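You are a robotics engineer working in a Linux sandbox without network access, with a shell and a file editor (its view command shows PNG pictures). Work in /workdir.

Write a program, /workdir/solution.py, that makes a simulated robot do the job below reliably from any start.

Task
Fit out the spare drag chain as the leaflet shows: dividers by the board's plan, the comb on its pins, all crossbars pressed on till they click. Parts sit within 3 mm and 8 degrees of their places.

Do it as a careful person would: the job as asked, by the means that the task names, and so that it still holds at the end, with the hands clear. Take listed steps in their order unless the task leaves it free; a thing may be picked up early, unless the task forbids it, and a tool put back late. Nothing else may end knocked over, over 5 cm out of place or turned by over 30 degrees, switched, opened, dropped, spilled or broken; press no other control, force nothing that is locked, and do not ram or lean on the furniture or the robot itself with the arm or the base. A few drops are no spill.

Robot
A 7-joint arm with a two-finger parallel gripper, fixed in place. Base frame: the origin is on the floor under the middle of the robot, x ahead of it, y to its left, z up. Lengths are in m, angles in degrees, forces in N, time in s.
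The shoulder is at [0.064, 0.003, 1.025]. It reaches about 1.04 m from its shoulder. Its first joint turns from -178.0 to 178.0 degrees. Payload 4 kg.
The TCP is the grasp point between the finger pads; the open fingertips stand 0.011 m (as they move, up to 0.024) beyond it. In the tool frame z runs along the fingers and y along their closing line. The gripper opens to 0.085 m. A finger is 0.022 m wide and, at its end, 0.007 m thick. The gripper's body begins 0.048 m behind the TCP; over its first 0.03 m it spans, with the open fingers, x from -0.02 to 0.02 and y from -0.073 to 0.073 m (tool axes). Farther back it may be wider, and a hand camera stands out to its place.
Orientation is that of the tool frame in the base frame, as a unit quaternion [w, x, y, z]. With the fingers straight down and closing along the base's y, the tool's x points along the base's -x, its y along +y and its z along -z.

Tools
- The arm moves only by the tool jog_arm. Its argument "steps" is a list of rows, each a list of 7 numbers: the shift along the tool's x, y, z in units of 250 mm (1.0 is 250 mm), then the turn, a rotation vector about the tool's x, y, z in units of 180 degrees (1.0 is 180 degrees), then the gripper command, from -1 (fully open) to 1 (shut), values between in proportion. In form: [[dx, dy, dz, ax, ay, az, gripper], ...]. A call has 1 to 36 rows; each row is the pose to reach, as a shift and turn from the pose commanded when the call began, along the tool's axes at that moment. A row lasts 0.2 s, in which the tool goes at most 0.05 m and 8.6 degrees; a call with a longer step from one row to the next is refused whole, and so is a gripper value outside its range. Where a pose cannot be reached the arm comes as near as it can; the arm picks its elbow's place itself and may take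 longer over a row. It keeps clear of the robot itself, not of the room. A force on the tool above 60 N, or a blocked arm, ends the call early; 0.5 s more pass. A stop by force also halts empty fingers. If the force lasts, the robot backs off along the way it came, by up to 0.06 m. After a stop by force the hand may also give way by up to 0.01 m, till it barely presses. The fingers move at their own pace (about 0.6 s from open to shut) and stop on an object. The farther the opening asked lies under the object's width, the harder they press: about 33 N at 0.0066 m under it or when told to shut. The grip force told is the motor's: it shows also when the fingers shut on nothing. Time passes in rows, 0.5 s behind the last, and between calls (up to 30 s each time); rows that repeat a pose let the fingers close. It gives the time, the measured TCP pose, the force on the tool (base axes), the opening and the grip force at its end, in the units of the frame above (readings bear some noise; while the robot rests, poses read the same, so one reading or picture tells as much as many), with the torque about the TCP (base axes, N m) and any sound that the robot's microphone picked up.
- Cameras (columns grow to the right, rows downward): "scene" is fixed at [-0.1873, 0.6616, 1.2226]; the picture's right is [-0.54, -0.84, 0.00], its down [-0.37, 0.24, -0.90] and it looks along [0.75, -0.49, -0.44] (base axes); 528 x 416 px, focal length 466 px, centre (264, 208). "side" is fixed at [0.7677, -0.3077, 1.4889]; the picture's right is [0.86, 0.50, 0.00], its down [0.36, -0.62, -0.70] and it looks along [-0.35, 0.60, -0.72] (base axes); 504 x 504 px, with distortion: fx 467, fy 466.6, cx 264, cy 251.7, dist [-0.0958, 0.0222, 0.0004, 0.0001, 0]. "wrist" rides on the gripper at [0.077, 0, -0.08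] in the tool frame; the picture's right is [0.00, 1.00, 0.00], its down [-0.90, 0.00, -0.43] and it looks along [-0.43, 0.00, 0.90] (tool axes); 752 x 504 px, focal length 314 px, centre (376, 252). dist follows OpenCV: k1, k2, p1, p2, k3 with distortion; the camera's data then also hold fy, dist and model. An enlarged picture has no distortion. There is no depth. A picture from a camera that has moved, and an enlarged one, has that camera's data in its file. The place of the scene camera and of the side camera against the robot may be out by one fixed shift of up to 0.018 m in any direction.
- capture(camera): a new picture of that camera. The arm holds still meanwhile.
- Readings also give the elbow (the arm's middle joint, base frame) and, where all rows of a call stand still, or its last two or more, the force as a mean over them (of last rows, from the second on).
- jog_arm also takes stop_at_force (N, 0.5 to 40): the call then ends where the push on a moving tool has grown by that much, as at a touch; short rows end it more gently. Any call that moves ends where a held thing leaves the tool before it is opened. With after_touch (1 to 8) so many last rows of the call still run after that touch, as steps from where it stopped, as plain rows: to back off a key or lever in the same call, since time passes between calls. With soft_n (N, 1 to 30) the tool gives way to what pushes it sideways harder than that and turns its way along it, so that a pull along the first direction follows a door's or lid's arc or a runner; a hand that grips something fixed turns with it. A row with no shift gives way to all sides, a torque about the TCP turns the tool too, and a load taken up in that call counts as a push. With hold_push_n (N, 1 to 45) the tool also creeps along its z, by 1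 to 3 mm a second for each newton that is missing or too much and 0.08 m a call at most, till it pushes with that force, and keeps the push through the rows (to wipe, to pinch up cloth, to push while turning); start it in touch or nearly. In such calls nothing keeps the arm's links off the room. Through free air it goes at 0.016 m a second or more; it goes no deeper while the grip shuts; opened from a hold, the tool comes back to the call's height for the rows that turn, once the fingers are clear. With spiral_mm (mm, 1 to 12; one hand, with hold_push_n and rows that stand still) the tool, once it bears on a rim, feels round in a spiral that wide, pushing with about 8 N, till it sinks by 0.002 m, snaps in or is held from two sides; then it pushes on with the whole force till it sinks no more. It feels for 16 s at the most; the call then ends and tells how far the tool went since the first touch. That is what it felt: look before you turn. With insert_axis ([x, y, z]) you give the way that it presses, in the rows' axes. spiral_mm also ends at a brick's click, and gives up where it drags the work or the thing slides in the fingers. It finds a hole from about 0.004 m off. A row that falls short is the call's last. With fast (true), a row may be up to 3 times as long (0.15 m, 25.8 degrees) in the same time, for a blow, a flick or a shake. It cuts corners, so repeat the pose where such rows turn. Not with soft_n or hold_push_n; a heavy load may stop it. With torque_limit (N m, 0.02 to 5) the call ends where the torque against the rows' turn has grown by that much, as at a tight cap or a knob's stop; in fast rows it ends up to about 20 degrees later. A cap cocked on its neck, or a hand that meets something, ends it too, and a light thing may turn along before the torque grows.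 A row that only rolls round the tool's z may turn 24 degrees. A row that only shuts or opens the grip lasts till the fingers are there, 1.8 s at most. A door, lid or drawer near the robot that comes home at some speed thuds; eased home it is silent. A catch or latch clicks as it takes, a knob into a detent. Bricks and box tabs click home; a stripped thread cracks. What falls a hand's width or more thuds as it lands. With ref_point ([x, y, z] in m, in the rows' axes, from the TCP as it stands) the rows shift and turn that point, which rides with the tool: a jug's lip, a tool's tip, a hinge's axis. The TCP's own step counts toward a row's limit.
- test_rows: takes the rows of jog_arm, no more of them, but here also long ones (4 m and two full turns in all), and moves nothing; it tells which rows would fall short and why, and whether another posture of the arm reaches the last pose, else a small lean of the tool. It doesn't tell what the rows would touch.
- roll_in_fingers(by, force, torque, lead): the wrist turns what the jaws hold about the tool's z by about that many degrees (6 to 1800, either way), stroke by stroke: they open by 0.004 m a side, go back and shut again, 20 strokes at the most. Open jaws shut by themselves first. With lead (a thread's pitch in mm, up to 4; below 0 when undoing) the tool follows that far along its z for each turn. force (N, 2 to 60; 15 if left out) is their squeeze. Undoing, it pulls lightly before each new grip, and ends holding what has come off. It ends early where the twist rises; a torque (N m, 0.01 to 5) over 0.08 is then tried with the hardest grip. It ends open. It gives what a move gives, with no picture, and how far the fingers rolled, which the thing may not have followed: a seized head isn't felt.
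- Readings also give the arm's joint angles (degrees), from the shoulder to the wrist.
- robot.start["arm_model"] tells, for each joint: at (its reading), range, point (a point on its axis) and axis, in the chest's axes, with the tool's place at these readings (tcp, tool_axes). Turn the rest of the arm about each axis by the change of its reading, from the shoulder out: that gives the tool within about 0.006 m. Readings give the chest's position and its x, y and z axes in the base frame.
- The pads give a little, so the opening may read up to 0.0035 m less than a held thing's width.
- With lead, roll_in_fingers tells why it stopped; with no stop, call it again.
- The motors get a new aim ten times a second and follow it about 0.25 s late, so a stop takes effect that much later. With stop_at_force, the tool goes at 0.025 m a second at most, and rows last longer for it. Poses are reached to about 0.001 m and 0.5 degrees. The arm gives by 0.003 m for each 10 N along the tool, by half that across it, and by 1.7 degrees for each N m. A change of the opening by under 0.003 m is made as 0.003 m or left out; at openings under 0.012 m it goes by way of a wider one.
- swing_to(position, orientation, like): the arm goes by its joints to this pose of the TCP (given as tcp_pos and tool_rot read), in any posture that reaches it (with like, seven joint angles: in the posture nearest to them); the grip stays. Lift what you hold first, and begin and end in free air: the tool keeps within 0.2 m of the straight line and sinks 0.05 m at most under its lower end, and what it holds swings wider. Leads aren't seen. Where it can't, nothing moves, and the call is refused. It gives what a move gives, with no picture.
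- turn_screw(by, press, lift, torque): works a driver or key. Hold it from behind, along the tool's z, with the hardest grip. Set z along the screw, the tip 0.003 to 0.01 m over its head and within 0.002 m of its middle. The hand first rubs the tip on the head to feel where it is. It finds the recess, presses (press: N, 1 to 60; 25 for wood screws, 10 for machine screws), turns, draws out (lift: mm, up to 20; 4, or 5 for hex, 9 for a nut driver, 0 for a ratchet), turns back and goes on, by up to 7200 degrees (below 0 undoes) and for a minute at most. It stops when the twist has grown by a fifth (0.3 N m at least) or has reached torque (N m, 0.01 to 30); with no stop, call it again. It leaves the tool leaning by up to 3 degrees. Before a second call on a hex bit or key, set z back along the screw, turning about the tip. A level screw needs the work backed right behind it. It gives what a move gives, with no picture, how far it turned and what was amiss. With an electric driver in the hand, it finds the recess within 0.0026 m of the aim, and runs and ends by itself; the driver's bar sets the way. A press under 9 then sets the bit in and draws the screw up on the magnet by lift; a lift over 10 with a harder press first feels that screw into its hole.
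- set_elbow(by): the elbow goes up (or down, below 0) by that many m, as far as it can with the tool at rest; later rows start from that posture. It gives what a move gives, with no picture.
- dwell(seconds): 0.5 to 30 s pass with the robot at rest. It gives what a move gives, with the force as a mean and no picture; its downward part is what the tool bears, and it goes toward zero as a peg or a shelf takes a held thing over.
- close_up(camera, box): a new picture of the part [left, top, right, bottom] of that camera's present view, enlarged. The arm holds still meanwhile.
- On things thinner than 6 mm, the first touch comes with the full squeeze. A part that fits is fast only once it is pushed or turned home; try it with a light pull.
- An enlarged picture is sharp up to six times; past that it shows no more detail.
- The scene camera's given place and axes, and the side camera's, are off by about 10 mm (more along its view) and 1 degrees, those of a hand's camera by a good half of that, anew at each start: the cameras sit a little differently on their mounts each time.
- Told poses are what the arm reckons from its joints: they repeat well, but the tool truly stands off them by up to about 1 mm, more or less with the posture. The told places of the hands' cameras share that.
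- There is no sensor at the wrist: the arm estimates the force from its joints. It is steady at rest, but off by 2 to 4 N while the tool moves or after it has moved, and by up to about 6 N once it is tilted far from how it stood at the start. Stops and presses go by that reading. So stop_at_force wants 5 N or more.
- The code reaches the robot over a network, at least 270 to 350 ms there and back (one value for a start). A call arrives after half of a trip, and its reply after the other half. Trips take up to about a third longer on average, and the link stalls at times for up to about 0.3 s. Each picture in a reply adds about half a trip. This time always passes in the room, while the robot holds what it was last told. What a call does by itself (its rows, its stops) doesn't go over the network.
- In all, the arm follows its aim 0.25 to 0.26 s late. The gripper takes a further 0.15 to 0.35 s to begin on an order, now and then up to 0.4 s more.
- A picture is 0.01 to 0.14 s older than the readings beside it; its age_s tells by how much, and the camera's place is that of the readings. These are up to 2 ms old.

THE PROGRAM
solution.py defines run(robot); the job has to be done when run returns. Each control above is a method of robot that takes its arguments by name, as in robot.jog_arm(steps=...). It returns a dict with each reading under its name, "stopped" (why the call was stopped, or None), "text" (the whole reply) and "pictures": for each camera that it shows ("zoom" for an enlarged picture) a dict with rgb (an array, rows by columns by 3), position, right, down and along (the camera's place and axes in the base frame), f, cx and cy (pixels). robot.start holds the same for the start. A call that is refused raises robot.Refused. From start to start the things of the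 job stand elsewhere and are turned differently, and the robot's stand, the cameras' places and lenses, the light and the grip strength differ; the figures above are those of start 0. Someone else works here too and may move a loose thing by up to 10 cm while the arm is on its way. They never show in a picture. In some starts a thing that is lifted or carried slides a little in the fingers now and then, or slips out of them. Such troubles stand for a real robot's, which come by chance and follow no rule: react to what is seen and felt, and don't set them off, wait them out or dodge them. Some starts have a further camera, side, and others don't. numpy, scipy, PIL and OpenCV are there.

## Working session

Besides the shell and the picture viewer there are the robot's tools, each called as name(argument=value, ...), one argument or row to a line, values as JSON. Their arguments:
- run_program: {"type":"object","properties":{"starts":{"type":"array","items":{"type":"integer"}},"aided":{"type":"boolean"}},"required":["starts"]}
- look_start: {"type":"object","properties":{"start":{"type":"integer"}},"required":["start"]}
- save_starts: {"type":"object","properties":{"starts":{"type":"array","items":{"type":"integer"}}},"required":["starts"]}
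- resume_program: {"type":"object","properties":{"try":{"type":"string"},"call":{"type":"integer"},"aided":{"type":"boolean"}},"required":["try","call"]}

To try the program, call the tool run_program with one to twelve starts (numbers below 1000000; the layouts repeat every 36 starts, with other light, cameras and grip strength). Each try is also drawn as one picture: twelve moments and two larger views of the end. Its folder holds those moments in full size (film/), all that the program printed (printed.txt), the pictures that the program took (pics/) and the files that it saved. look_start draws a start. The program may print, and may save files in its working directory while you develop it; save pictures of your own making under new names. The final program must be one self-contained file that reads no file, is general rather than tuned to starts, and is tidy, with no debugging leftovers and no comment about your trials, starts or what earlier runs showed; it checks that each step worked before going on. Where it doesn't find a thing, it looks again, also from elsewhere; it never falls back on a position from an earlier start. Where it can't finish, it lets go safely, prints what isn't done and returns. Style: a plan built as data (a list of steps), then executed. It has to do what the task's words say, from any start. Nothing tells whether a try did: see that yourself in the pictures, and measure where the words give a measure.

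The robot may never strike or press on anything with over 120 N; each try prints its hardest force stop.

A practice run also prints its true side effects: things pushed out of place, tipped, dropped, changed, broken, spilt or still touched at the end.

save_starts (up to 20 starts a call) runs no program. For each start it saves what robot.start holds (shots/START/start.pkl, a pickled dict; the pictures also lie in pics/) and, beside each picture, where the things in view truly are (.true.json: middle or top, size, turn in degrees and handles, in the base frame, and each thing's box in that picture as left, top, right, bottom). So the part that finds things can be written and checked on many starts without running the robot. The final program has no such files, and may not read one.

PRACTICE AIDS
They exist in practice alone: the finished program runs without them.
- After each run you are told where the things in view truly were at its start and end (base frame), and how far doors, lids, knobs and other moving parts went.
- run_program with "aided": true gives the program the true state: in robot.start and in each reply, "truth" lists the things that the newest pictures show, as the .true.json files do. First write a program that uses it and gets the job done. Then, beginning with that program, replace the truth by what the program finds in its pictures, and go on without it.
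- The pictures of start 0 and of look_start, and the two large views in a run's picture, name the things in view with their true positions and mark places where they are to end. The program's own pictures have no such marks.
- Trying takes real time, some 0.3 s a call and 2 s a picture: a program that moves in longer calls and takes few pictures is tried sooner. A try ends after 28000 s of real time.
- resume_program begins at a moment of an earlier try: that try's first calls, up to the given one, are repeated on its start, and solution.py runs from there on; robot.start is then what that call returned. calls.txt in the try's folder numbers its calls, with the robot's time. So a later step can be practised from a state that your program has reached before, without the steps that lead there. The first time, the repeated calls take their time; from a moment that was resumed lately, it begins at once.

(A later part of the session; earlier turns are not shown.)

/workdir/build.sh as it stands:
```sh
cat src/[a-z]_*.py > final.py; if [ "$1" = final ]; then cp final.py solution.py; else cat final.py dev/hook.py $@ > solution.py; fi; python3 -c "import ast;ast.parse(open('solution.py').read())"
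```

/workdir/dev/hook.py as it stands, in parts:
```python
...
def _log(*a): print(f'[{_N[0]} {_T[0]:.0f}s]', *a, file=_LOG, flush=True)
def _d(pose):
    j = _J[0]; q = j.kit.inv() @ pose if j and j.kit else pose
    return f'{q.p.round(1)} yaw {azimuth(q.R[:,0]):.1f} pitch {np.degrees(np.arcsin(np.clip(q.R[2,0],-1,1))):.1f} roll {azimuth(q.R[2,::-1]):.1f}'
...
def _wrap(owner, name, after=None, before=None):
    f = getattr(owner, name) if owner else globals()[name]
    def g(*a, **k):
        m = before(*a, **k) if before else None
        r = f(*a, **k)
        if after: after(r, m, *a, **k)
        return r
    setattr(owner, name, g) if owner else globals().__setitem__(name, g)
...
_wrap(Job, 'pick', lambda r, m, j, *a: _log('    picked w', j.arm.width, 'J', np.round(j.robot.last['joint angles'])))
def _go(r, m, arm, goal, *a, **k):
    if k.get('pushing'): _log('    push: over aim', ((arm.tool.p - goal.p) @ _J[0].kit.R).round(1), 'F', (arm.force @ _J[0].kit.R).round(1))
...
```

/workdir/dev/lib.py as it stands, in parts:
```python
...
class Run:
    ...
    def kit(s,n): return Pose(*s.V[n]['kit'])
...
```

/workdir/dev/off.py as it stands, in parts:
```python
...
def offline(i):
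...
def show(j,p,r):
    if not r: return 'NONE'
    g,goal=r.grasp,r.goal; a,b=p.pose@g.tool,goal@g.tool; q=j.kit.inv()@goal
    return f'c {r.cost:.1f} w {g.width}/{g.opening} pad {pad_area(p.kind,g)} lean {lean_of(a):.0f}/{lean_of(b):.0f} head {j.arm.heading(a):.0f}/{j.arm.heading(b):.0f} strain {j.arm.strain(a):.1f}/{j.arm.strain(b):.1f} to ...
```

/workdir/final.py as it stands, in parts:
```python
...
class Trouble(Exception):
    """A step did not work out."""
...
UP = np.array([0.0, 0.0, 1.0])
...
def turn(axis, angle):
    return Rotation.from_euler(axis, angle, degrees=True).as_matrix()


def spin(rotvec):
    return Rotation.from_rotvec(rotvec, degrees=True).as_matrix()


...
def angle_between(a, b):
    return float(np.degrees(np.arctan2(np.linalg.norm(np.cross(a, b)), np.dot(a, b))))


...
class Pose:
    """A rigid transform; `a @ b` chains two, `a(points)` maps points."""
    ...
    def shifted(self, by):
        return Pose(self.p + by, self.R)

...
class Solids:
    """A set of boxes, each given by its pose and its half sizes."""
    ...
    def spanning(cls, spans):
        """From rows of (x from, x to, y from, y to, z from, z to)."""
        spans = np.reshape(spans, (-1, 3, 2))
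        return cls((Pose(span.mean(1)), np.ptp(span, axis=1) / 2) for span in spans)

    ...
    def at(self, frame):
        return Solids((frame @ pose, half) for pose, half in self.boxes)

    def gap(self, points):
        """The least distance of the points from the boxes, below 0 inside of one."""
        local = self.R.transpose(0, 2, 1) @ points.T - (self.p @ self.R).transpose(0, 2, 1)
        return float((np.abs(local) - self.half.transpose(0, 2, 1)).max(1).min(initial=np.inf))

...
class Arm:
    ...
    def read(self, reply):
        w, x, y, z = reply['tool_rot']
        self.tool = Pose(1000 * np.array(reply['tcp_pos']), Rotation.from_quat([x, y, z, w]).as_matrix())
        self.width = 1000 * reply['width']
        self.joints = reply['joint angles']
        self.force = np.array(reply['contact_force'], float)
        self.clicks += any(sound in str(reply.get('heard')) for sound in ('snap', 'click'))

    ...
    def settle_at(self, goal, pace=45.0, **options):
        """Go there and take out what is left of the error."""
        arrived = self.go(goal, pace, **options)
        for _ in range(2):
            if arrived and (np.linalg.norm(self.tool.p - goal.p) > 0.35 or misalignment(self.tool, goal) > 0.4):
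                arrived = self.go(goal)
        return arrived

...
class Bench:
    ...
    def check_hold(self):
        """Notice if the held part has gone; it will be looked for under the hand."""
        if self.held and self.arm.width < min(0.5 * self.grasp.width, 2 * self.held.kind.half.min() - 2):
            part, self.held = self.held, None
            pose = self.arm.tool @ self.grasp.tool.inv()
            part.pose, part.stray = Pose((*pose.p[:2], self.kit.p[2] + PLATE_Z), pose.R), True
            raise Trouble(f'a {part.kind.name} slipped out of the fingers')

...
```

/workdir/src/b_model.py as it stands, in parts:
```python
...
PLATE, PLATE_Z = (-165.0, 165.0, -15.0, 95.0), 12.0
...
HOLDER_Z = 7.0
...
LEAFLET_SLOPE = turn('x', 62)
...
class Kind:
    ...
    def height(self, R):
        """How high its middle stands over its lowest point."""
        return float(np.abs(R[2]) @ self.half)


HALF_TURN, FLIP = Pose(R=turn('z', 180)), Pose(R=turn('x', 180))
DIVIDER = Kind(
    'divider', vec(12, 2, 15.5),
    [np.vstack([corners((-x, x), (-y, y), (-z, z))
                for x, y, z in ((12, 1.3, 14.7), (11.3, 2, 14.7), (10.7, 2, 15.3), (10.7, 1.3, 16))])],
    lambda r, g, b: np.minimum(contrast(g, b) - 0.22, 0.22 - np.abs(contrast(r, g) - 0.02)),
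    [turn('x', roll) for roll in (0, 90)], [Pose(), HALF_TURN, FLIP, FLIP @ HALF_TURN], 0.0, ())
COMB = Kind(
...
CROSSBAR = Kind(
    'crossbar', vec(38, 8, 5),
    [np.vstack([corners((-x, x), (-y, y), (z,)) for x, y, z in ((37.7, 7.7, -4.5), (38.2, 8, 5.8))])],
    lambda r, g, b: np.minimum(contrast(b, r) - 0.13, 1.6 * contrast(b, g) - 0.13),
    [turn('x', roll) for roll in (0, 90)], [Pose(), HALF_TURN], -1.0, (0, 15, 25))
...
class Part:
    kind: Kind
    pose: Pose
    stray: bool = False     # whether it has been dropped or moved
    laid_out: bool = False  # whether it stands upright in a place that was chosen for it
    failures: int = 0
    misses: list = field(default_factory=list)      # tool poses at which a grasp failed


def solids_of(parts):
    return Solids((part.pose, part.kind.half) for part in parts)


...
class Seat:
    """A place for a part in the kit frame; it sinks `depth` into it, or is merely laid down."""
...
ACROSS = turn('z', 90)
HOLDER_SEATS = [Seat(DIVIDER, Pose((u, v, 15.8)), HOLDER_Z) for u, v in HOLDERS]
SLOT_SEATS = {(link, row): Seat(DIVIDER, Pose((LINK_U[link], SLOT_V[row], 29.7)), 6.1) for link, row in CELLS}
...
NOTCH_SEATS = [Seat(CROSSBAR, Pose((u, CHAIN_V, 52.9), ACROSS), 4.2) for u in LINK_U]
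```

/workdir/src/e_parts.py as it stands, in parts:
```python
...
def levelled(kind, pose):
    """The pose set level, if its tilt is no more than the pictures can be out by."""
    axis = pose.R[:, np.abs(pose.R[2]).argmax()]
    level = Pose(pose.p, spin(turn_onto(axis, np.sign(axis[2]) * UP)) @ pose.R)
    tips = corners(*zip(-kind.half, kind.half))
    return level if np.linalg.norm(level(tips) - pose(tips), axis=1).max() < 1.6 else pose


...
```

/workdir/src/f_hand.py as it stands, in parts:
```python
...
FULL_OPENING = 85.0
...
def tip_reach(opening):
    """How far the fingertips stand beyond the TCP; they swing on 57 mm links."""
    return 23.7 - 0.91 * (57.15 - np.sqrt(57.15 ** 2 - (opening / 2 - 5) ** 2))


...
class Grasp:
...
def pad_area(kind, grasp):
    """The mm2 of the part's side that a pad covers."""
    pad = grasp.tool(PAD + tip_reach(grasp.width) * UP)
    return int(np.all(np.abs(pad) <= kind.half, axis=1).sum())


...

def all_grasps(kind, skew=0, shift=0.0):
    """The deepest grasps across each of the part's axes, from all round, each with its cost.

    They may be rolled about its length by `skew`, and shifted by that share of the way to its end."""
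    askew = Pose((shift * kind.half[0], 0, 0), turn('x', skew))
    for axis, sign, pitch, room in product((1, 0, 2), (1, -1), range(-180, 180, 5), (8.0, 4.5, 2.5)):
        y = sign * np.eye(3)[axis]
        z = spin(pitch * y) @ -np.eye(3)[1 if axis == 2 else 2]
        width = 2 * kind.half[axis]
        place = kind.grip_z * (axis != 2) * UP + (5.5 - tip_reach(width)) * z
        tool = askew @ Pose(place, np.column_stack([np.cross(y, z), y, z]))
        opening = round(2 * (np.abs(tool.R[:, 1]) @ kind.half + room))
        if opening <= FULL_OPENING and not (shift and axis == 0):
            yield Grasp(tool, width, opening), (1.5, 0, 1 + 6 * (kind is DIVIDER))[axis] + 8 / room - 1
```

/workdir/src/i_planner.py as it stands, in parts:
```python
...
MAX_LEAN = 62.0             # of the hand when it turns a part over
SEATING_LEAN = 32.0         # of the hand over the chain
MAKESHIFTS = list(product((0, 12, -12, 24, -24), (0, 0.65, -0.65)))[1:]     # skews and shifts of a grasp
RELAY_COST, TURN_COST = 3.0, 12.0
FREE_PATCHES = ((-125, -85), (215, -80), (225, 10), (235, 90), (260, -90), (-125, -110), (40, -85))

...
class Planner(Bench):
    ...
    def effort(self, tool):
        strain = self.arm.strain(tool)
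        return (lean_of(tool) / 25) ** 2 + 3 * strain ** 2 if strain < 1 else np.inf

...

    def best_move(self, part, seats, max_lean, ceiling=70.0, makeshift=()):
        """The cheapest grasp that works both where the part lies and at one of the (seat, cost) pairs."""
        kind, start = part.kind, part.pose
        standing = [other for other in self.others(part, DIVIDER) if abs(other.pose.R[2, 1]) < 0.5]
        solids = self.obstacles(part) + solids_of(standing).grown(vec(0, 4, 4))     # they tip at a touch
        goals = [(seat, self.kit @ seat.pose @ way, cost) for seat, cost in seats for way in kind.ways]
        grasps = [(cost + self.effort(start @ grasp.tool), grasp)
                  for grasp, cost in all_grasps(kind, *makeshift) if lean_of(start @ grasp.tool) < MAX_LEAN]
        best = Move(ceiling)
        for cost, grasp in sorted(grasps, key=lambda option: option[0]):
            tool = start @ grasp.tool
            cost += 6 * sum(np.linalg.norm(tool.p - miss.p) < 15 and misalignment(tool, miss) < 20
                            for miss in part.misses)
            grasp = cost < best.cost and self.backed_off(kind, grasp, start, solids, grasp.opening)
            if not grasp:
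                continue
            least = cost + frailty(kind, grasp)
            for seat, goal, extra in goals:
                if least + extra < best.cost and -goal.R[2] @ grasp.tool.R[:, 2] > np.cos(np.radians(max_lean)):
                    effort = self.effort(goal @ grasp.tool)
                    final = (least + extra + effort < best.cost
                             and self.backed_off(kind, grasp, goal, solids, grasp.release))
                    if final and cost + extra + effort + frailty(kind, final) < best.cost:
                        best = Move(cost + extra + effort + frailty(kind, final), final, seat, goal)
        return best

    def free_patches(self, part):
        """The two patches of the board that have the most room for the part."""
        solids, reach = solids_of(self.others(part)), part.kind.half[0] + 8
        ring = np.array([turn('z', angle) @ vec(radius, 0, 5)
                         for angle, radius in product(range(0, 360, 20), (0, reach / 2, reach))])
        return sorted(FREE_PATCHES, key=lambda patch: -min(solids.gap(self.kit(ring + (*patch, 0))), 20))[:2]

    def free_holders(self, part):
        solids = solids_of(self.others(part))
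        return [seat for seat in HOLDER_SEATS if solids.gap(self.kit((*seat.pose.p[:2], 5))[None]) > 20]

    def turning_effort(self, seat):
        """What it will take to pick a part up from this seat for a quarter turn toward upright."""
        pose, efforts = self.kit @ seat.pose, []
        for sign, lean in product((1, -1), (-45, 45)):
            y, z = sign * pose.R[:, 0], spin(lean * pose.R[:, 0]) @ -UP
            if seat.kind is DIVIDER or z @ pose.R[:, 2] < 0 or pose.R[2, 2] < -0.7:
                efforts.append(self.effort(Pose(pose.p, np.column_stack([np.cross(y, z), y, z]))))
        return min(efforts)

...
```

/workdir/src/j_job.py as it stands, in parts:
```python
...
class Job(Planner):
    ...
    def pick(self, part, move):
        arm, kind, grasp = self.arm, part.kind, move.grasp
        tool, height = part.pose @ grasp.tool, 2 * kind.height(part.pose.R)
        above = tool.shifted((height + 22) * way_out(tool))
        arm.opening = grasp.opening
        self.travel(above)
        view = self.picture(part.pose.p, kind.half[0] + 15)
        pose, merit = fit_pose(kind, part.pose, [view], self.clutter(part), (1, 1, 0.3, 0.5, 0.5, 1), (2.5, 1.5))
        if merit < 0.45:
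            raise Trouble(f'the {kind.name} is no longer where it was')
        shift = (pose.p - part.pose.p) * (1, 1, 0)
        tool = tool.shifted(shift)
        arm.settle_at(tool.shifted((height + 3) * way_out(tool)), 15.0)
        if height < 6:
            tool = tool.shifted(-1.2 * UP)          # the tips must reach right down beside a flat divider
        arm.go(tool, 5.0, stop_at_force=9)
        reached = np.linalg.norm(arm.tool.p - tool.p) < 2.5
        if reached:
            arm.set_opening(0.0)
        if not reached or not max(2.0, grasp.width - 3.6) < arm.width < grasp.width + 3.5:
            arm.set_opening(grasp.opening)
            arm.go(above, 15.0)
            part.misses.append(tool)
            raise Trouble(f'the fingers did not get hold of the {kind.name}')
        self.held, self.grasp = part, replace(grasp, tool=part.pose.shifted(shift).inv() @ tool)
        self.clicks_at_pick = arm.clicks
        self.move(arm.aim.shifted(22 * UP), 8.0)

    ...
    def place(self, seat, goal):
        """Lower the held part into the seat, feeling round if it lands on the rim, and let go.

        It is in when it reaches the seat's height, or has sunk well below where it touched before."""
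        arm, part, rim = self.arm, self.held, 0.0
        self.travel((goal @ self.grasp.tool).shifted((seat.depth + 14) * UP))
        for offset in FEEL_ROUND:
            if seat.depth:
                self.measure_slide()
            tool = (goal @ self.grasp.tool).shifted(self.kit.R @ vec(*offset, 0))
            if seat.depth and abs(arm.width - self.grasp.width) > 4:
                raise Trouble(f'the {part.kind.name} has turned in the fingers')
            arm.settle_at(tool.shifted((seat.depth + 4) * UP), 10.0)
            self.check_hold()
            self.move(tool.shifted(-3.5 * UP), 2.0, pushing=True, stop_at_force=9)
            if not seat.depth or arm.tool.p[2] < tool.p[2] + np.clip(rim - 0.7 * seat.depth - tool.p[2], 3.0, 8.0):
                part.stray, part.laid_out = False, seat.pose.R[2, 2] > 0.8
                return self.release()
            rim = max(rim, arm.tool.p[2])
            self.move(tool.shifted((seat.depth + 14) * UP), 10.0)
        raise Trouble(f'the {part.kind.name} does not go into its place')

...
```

```bash
cd /workdir && python3 - <<'EOF'
def sub(f,a,b):
    s=open(f).read(); assert s.count(a)==1,(f,a,s.count(a)); open(f,'w').write(s.replace(a,b))
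sub('src/e_parts.py','''    """The pose set level, if its tilt is no more than the pictures can be out by."""''','''    """The pose set level, if its tilt is no more than the pictures can be out by; they tell heights least well."""''')
sub('src/e_parts.py','np.linalg.norm(level(tips) - pose(tips), axis=1).max() < 1.6','np.linalg.norm((level(tips) - pose(tips)) * (1, 1, 0.5), axis=1).max() < 1.25')
sub('src/b_model.py',"[turn('x', roll) for roll in (0, 90)], [Pose(), HALF_TURN, FLIP,","[np.eye(3), turn('x', 90), turn('y', 90)], [Pose(), HALF_TURN, FLIP,")
s=open('src/f_hand.py').read(); a=s.index('def all_grasps')
s=s[:a]+'''def all_grasps(kind, skew=0, side=0):
    """The deepest grasps across each of the part's axes, from all round, each with its cost.

    They may be rolled about its length by `skew`, and moved off its middle to one side (1 or -1)."""
    for axis, sign, pitch, room in product((1, 0, 2), (1, -1), range(-180, 180, 5), (8.0, 4.5, 2.5)):
        y = sign * np.eye(3)[axis]
        z = spin(pitch * y) @ -np.eye(3)[1 if axis == 2 else 2]
        x, width = np.cross(y, z), 2 * kind.half[axis]
        place = (kind.grip_z * (axis != 2) * UP + (5.5 - tip_reach(width)) * z
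                 + side * sign * (7.0 + 0.45 * np.abs(x) @ kind.half) * x)
        tool = Pose(R=turn('x', skew)) @ Pose(place, np.column_stack([x, y, z]))
        opening = round(2 * (np.abs(tool.R[:, 1]) @ kind.half + room))
        if opening <= FULL_OPENING:
            yield Grasp(tool, width, opening), (1.5, 0, 1 + 6 * (kind is DIVIDER))[axis] + 8 / room - 1
'''
open('src/f_hand.py','w').write(s)
s=open('src/i_planner.py').read()
s=s.replace("list(product((0, 12, -12, 24, -24), (0, 0.65, -0.65)))[1:]     # skews and shifts of a grasp","list(product((0, 12, -12, 24, -24), (0, 1, -1)))[1:]       # skews and sides of a grasp")
a=s.index('    def turning_effort(self, seat):')
s=s[:a]+'''    def on_board(self, part, roll):
        """Seats on the free patches in which the part is rolled so far about its length."""
        turns = [turn('z', yaw) @ turn('x', roll) for yaw in range(0, 360, 30)]
        return [Seat(part.kind, Pose((*patch, part.kind.height(R)), R))
                for patch, R in product(self.free_patches(part), turns)]

    def turning_effort(self, seat):
        """What it will take to pick a part up from this seat for a quarter turn toward upright."""
        pose, efforts = self.kit @ seat.pose, []
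        for sign, lean in product((1, -1), (-45, 45)):
            y, z = sign * pose.R[:, 0], spin(lean * pose.R[:, 0]) @ -UP
            if z @ pose.R[:, 2] < 0 or pose.R[2, 2] < -0.7:
                efforts.append(self.effort(Pose(pose.p, np.column_stack([np.cross(y, z), y, z]))))
        return min(efforts)

    def places_for_divider(self, part):
        """A divider is stood in a holder or on the board. One that lies flat is first laid on top of
        a holder, where slanting fingers have room to reach its edges."""
        holders = self.free_holders(part)
        upright = [(seat, RELAY_COST) for seat in holders] + [(seat, 2 * RELAY_COST) for seat in self.on_board(part, 0)]
        places = list(upright)
        for holder in holders if abs(part.pose.R[2, 2]) < 0.9 else []:
            top = Seat(DIVIDER, Pose((*holder.pose.p[:2], HOLDER_Z + DIVIDER.half[1]), ACROSS @ turn('x', 90)))
            ahead = self.best_move(part, upright, MAX_LEAN, 35.0, start=self.kit @ top.pose)
            if ahead.grasp or part.stray:
                places.append((top, RELAY_COST + ahead.cost))
        return places

    def resting_places(self, part):
        """Where to lay the part down, as it lies or a quarter turn nearer to upright, and at what cost.

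        Each move that it has had makes the next one without a turn dearer."""
        if part.kind is DIVIDER:
            return self.places_for_divider(part)
        roll, places = 90 * round(angle_between(part.pose.R[:, 2], UP) / 90), []
        for end, short in [(roll, 0)] + [(roll - 90, short) for short in part.kind.short_by if roll]:
            for seat, settled in zip(self.on_board(part, end + short), self.on_board(part, end)):
                ahead = end and end / 90 * TURN_COST + self.turning_effort(settled)
                places.append((seat, RELAY_COST * (1 + 2 * part.moves * (end == roll)) + short / 12 + ahead))
        return places

    def choose_part(self, seat):
        """Strays come first, above all those in the chain. A seat close by a neighbour needs an
        upright hand, and so a part in easy reach."""
        crowded = solids_of(self.fitted.values()).gap(self.kit(seat.pose.p)[None]) < 25

        def rank(part):
            in_chain = CHAIN_ROOM.at(self.kit).gap(part.pose.p[None]) < 0
            distance = np.linalg.norm(part.pose.p - self.arm.shoulder)
            return (not in_chain, part.failures // 2, not part.stray,
                    distance if crowded or part.kind is not DIVIDER else -distance)

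        return min((part for part in self.loose if part.kind is seat.kind), key=rank, default=None)

    def choose_move(self, part, seat):
        """Straight into the seat, or else to a place from which that is easier."""
        move = self.best_move(part, [(seat, 0.0)], SEATING_LEAN)
        if not move.grasp or move.cost > 2 * RELAY_COST and (part.stray or not part.laid_out):
            places = self.resting_places(part)
            for makeshift in MAKESHIFTS:
                detour = self.best_move(part, places, MAX_LEAN, move.cost, makeshift)
                move = detour if detour.grasp else move
                if move.grasp and pad_area(part.kind, move.grasp) >= 35:
                    break
        if not move.grasp:
            raise Trouble(f'the {part.kind.name} cannot be gripped where it lies')
        return move
'''
s=s.replace("(0, 1, -1)))[1:]       #","(0, 1, -1)))       #")
s=s.replace('ceiling=70.0, makeshift=()):','ceiling=80.0, makeshift=(), start=None):').replace('kind, start = part.kind, part.pose\n','kind, start = part.kind, start or part.pose\n')
s=s.replace("FREE_PATCHES =","CHAIN_ROOM = Solids.spanning([(*PLATE, 0, 100)])\nFREE_PATCHES =")
open('src/i_planner.py','w').write(s)
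sub('src/b_model.py',"    failures: int = 0\n","    moves: int = 0          # since it was last a stray\n    failures: int = 0\n")
sub('src/j_job.py','if merit < 0.45:','if merit < 0.3:')
sub('src/j_job.py','''            tool = tool.shifted(-1.2 * UP)          # the tips must reach right down beside a flat divider
''','''            tool = tool.shifted(-(1.2 + min(0.6 * len(part.misses), 1.8)) * UP)     # right down beside a flat divider
''')
sub('src/j_job.py','''.shifted((seat.depth + 14) * UP))
        for offset''','''.shifted((seat.depth + 14 if seat.depth else 35) * UP))
        for offset''')
sub('src/j_job.py','''            arm.settle_at(tool.shifted((seat.depth + 4) * UP), 10.0)
            self.check_hold()
            self.move(tool.shifted(-3.5 * UP), 2.0, pushing=True, stop_at_force=9)
''','''            clear = arm.settle_at(tool.shifted((seat.depth + 4) * UP), 5.0, stop_at_force=12)
            self.check_hold()
            if clear:
                self.move(tool.shifted(-3.5 * UP), 2.0, pushing=True, stop_at_force=9)
''')
sub('src/j_job.py','''                part.stray, part.laid_out = False, seat.pose.R[2, 2] > 0.8
''','''                part.moves = 1 if part.stray else part.moves + 1
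                part.stray, part.laid_out, part.misses = False, seat.pose.R[2, 2] > 0.8, []
''')
sub('dev/hook.py',"def _go(r, m, arm","_wrap(Arm, 'set_opening', lambda r, m, arm, o: o == 0 and _log('    shut', round(arm.width, 1), _d(arm.tool @ Pose((0, 0, tip_reach(max(arm.width, 0)))))))\ndef _go(r, m, arm")
EOF
cat > dev/t20.py <<'EOF'
exec(open('dev/off.py').read())
def P(j,u,v,z,yaw,pitch,roll): return j.kit@Pose((u,v,z),turn('z',yaw)@turn('y',-pitch)@turn('x',roll))
def tr(j,p,seat,n=4):
    for _ in range(n):
        t=time.time()
        try: r=j.choose_move(p,seat)
        except Trouble as e: print('   ',e,round(time.time()-t,1)); return
        print('   ',show(j,p,r),round(time.time()-t,1))
        if r.seat is seat: return
        p.pose=r.goal; p.stray=False; p.laid_out=r.seat.pose.R[2,2]>0.8; p.moves+=1
def divs(j,keep):
    j.loose=[p for p in j.loose if p.kind is not DIVIDER]+[Part(DIVIDER,j.kit@HOLDER_SEATS[k].pose,laid_out=True) for k in keep]
j=offline(17); j.loose=[]
j.leaflet=j.kit@Pose((-79.6,198.4,-9),turn('z',-6)@LEAFLET_SLOPE)
p=Part(CROSSBAR,P(j,224.4,167.7,0.7,152,-5.9,12.8),stray=True); j.loose=[p]; print('17'); tr(j,p,NOTCH_SEATS[5])
j=offline(7); divs(j,[1,4,5]); p=Part(DIVIDER,P(j,-98,66,35.7,0,0,0),stray=True); j.loose.append(p)
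for c in ((0,0),(0,1)): j.fitted[SLOT_SEATS[c]]=Part(DIVIDER,j.kit@SLOT_SEATS[c].pose)
print('7'); tr(j,p,SLOT_SEATS[2,1])
j=offline(9); divs(j,[0,1,2,4,5]); p=Part(DIVIDER,P(j,-241.1,101.3,7.9,80,-19.8,84.6),stray=True); j.loose.append(p); print('9'); tr(j,p,SLOT_SEATS[0,0])
j=offline(3); divs(j,[1]); p=Part(DIVIDER,P(j,-261,19,8,176,-1,109),stray=True); j.loose.append(p); print('3'); tr(j,p,SLOT_SEATS[2,1])
EOF
OMP_NUM_THREADS=1 python3 dev/t20.py
```

```text
17
    c 23.6 w 16.0/35 pad 22 lean 13/24 head -97/114 strain 0.3/0.0 to [215. -80.   5.] yaw 0 roll 0 9.7
    c 0.3 w 16.0/32 pad 198 lean 0/0 head 116/12 strain 0.0/0.0 to [109.  40.  53.] yaw -90 roll 0 0.2
7
    c 31.7 w 24.0/40 pad 12 lean 13/13 head -3/-15 strain 0.0/0.0 to [-215.   90.   16.] yaw 0 roll 0 13.0
    c 0.0 w 4.0/20 pad 462 lean 0/0 head 75/95 strain 0.0/0.0 to [-22.  51.  30.] yaw 0 roll 0 0.2
9
    the divider cannot be gripped where it lies 11.4
3
    c 26.7 w 24.0/33 pad 65 lean 9/10 head -26/-111 strain 0.9/0.0 to [-215.  -80.    9.] yaw 90 roll 90 8.2
    c 16.7 w 24.0/40 pad 71 lean 30/60 head -110/-104 strain 0.0/0.0 to [-125.  -85.   16.] yaw 90 roll 0 8.4
    c 0.0 w 4.0/20 pad 462 lean 0/0 head -12/-90 strain 0.0/0.0 to [-22.  51.  30.] yaw 0 roll 0 0.2
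```

```bash
cd /workdir; ls; ls src dev runs; wc -l src/*; cat build.sh
```

```text
build.sh
dev
final.py
pics
runs
shots
solution.py
src
start0
tab.py
dev:
ba.py
base.py
cache20.pkl
cache23.pkl
cache7.pkl
cache8.pkl
drop.py
dropdiv.py
e1.py
e2.py
e3.py
e4.py
e5.py
e6.py
e7.py
e8.py
e9.py
hook.py
lib.py
mont.py
moved.py
o.py
off.py
rec.py
refit.py
show.py
sumlog.py
t1.py
t10.py
t11.py
t12.py
t13.py
t14.py
t15.py
t16.py
t17.py
t18.py
t19.py
t2.py
t20.py
t21.py
t3.py
t4.py
t5.py
t6.py
t7.py
t8.py
t9.py
vis.py
x0.npy

runs:
002_start1
004_start0
005_start0
006_start0
007_start0
008_start0
009_start0
010_start0
011_start0
011_start4
012_start11
012_start14
012_start20
012_start23
012_start27
012_start35
012_start7
012_start8
013_start0
014_start1
014_start13
014_start14
014_start2
014_start23
014_start3
014_start5
014_start6
015_start3
016_start1
017_start13
017_start2
017_start28
017_start35
017_start7
017_start9
018_start9
019_start9
020_start9
021_start7
022_start10
022_start17
022_start34
022_start35
022_start7
022_start9
023_start0
023_start3
023_start7
023_start9

src:
a_head.py
b_model.py
c_view.py
d_kit.py
e_parts.py
f_hand.py
g_arm.py
h_bench.py
i_planner.py
j_job.py
z_run.py
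  144 src/a_head.py
  143 src/b_model.py
   53 src/c_view.py
  157 src/d_kit.py
  168 src/e_parts.py
   71 src/f_hand.py
  110 src/g_arm.py
  241 src/h_bench.py
  146 src/i_planner.py
  261 src/j_job.py
   37 src/z_run.py
 1531 total
cat src/[a-z]_*.py > final.py; if [ "$1" = final ]; then cp final.py solution.py; else cat final.py dev/hook.py $@ > solution.py; fi; python3 -c "import ast;ast.parse(open('solution.py').read())"
```

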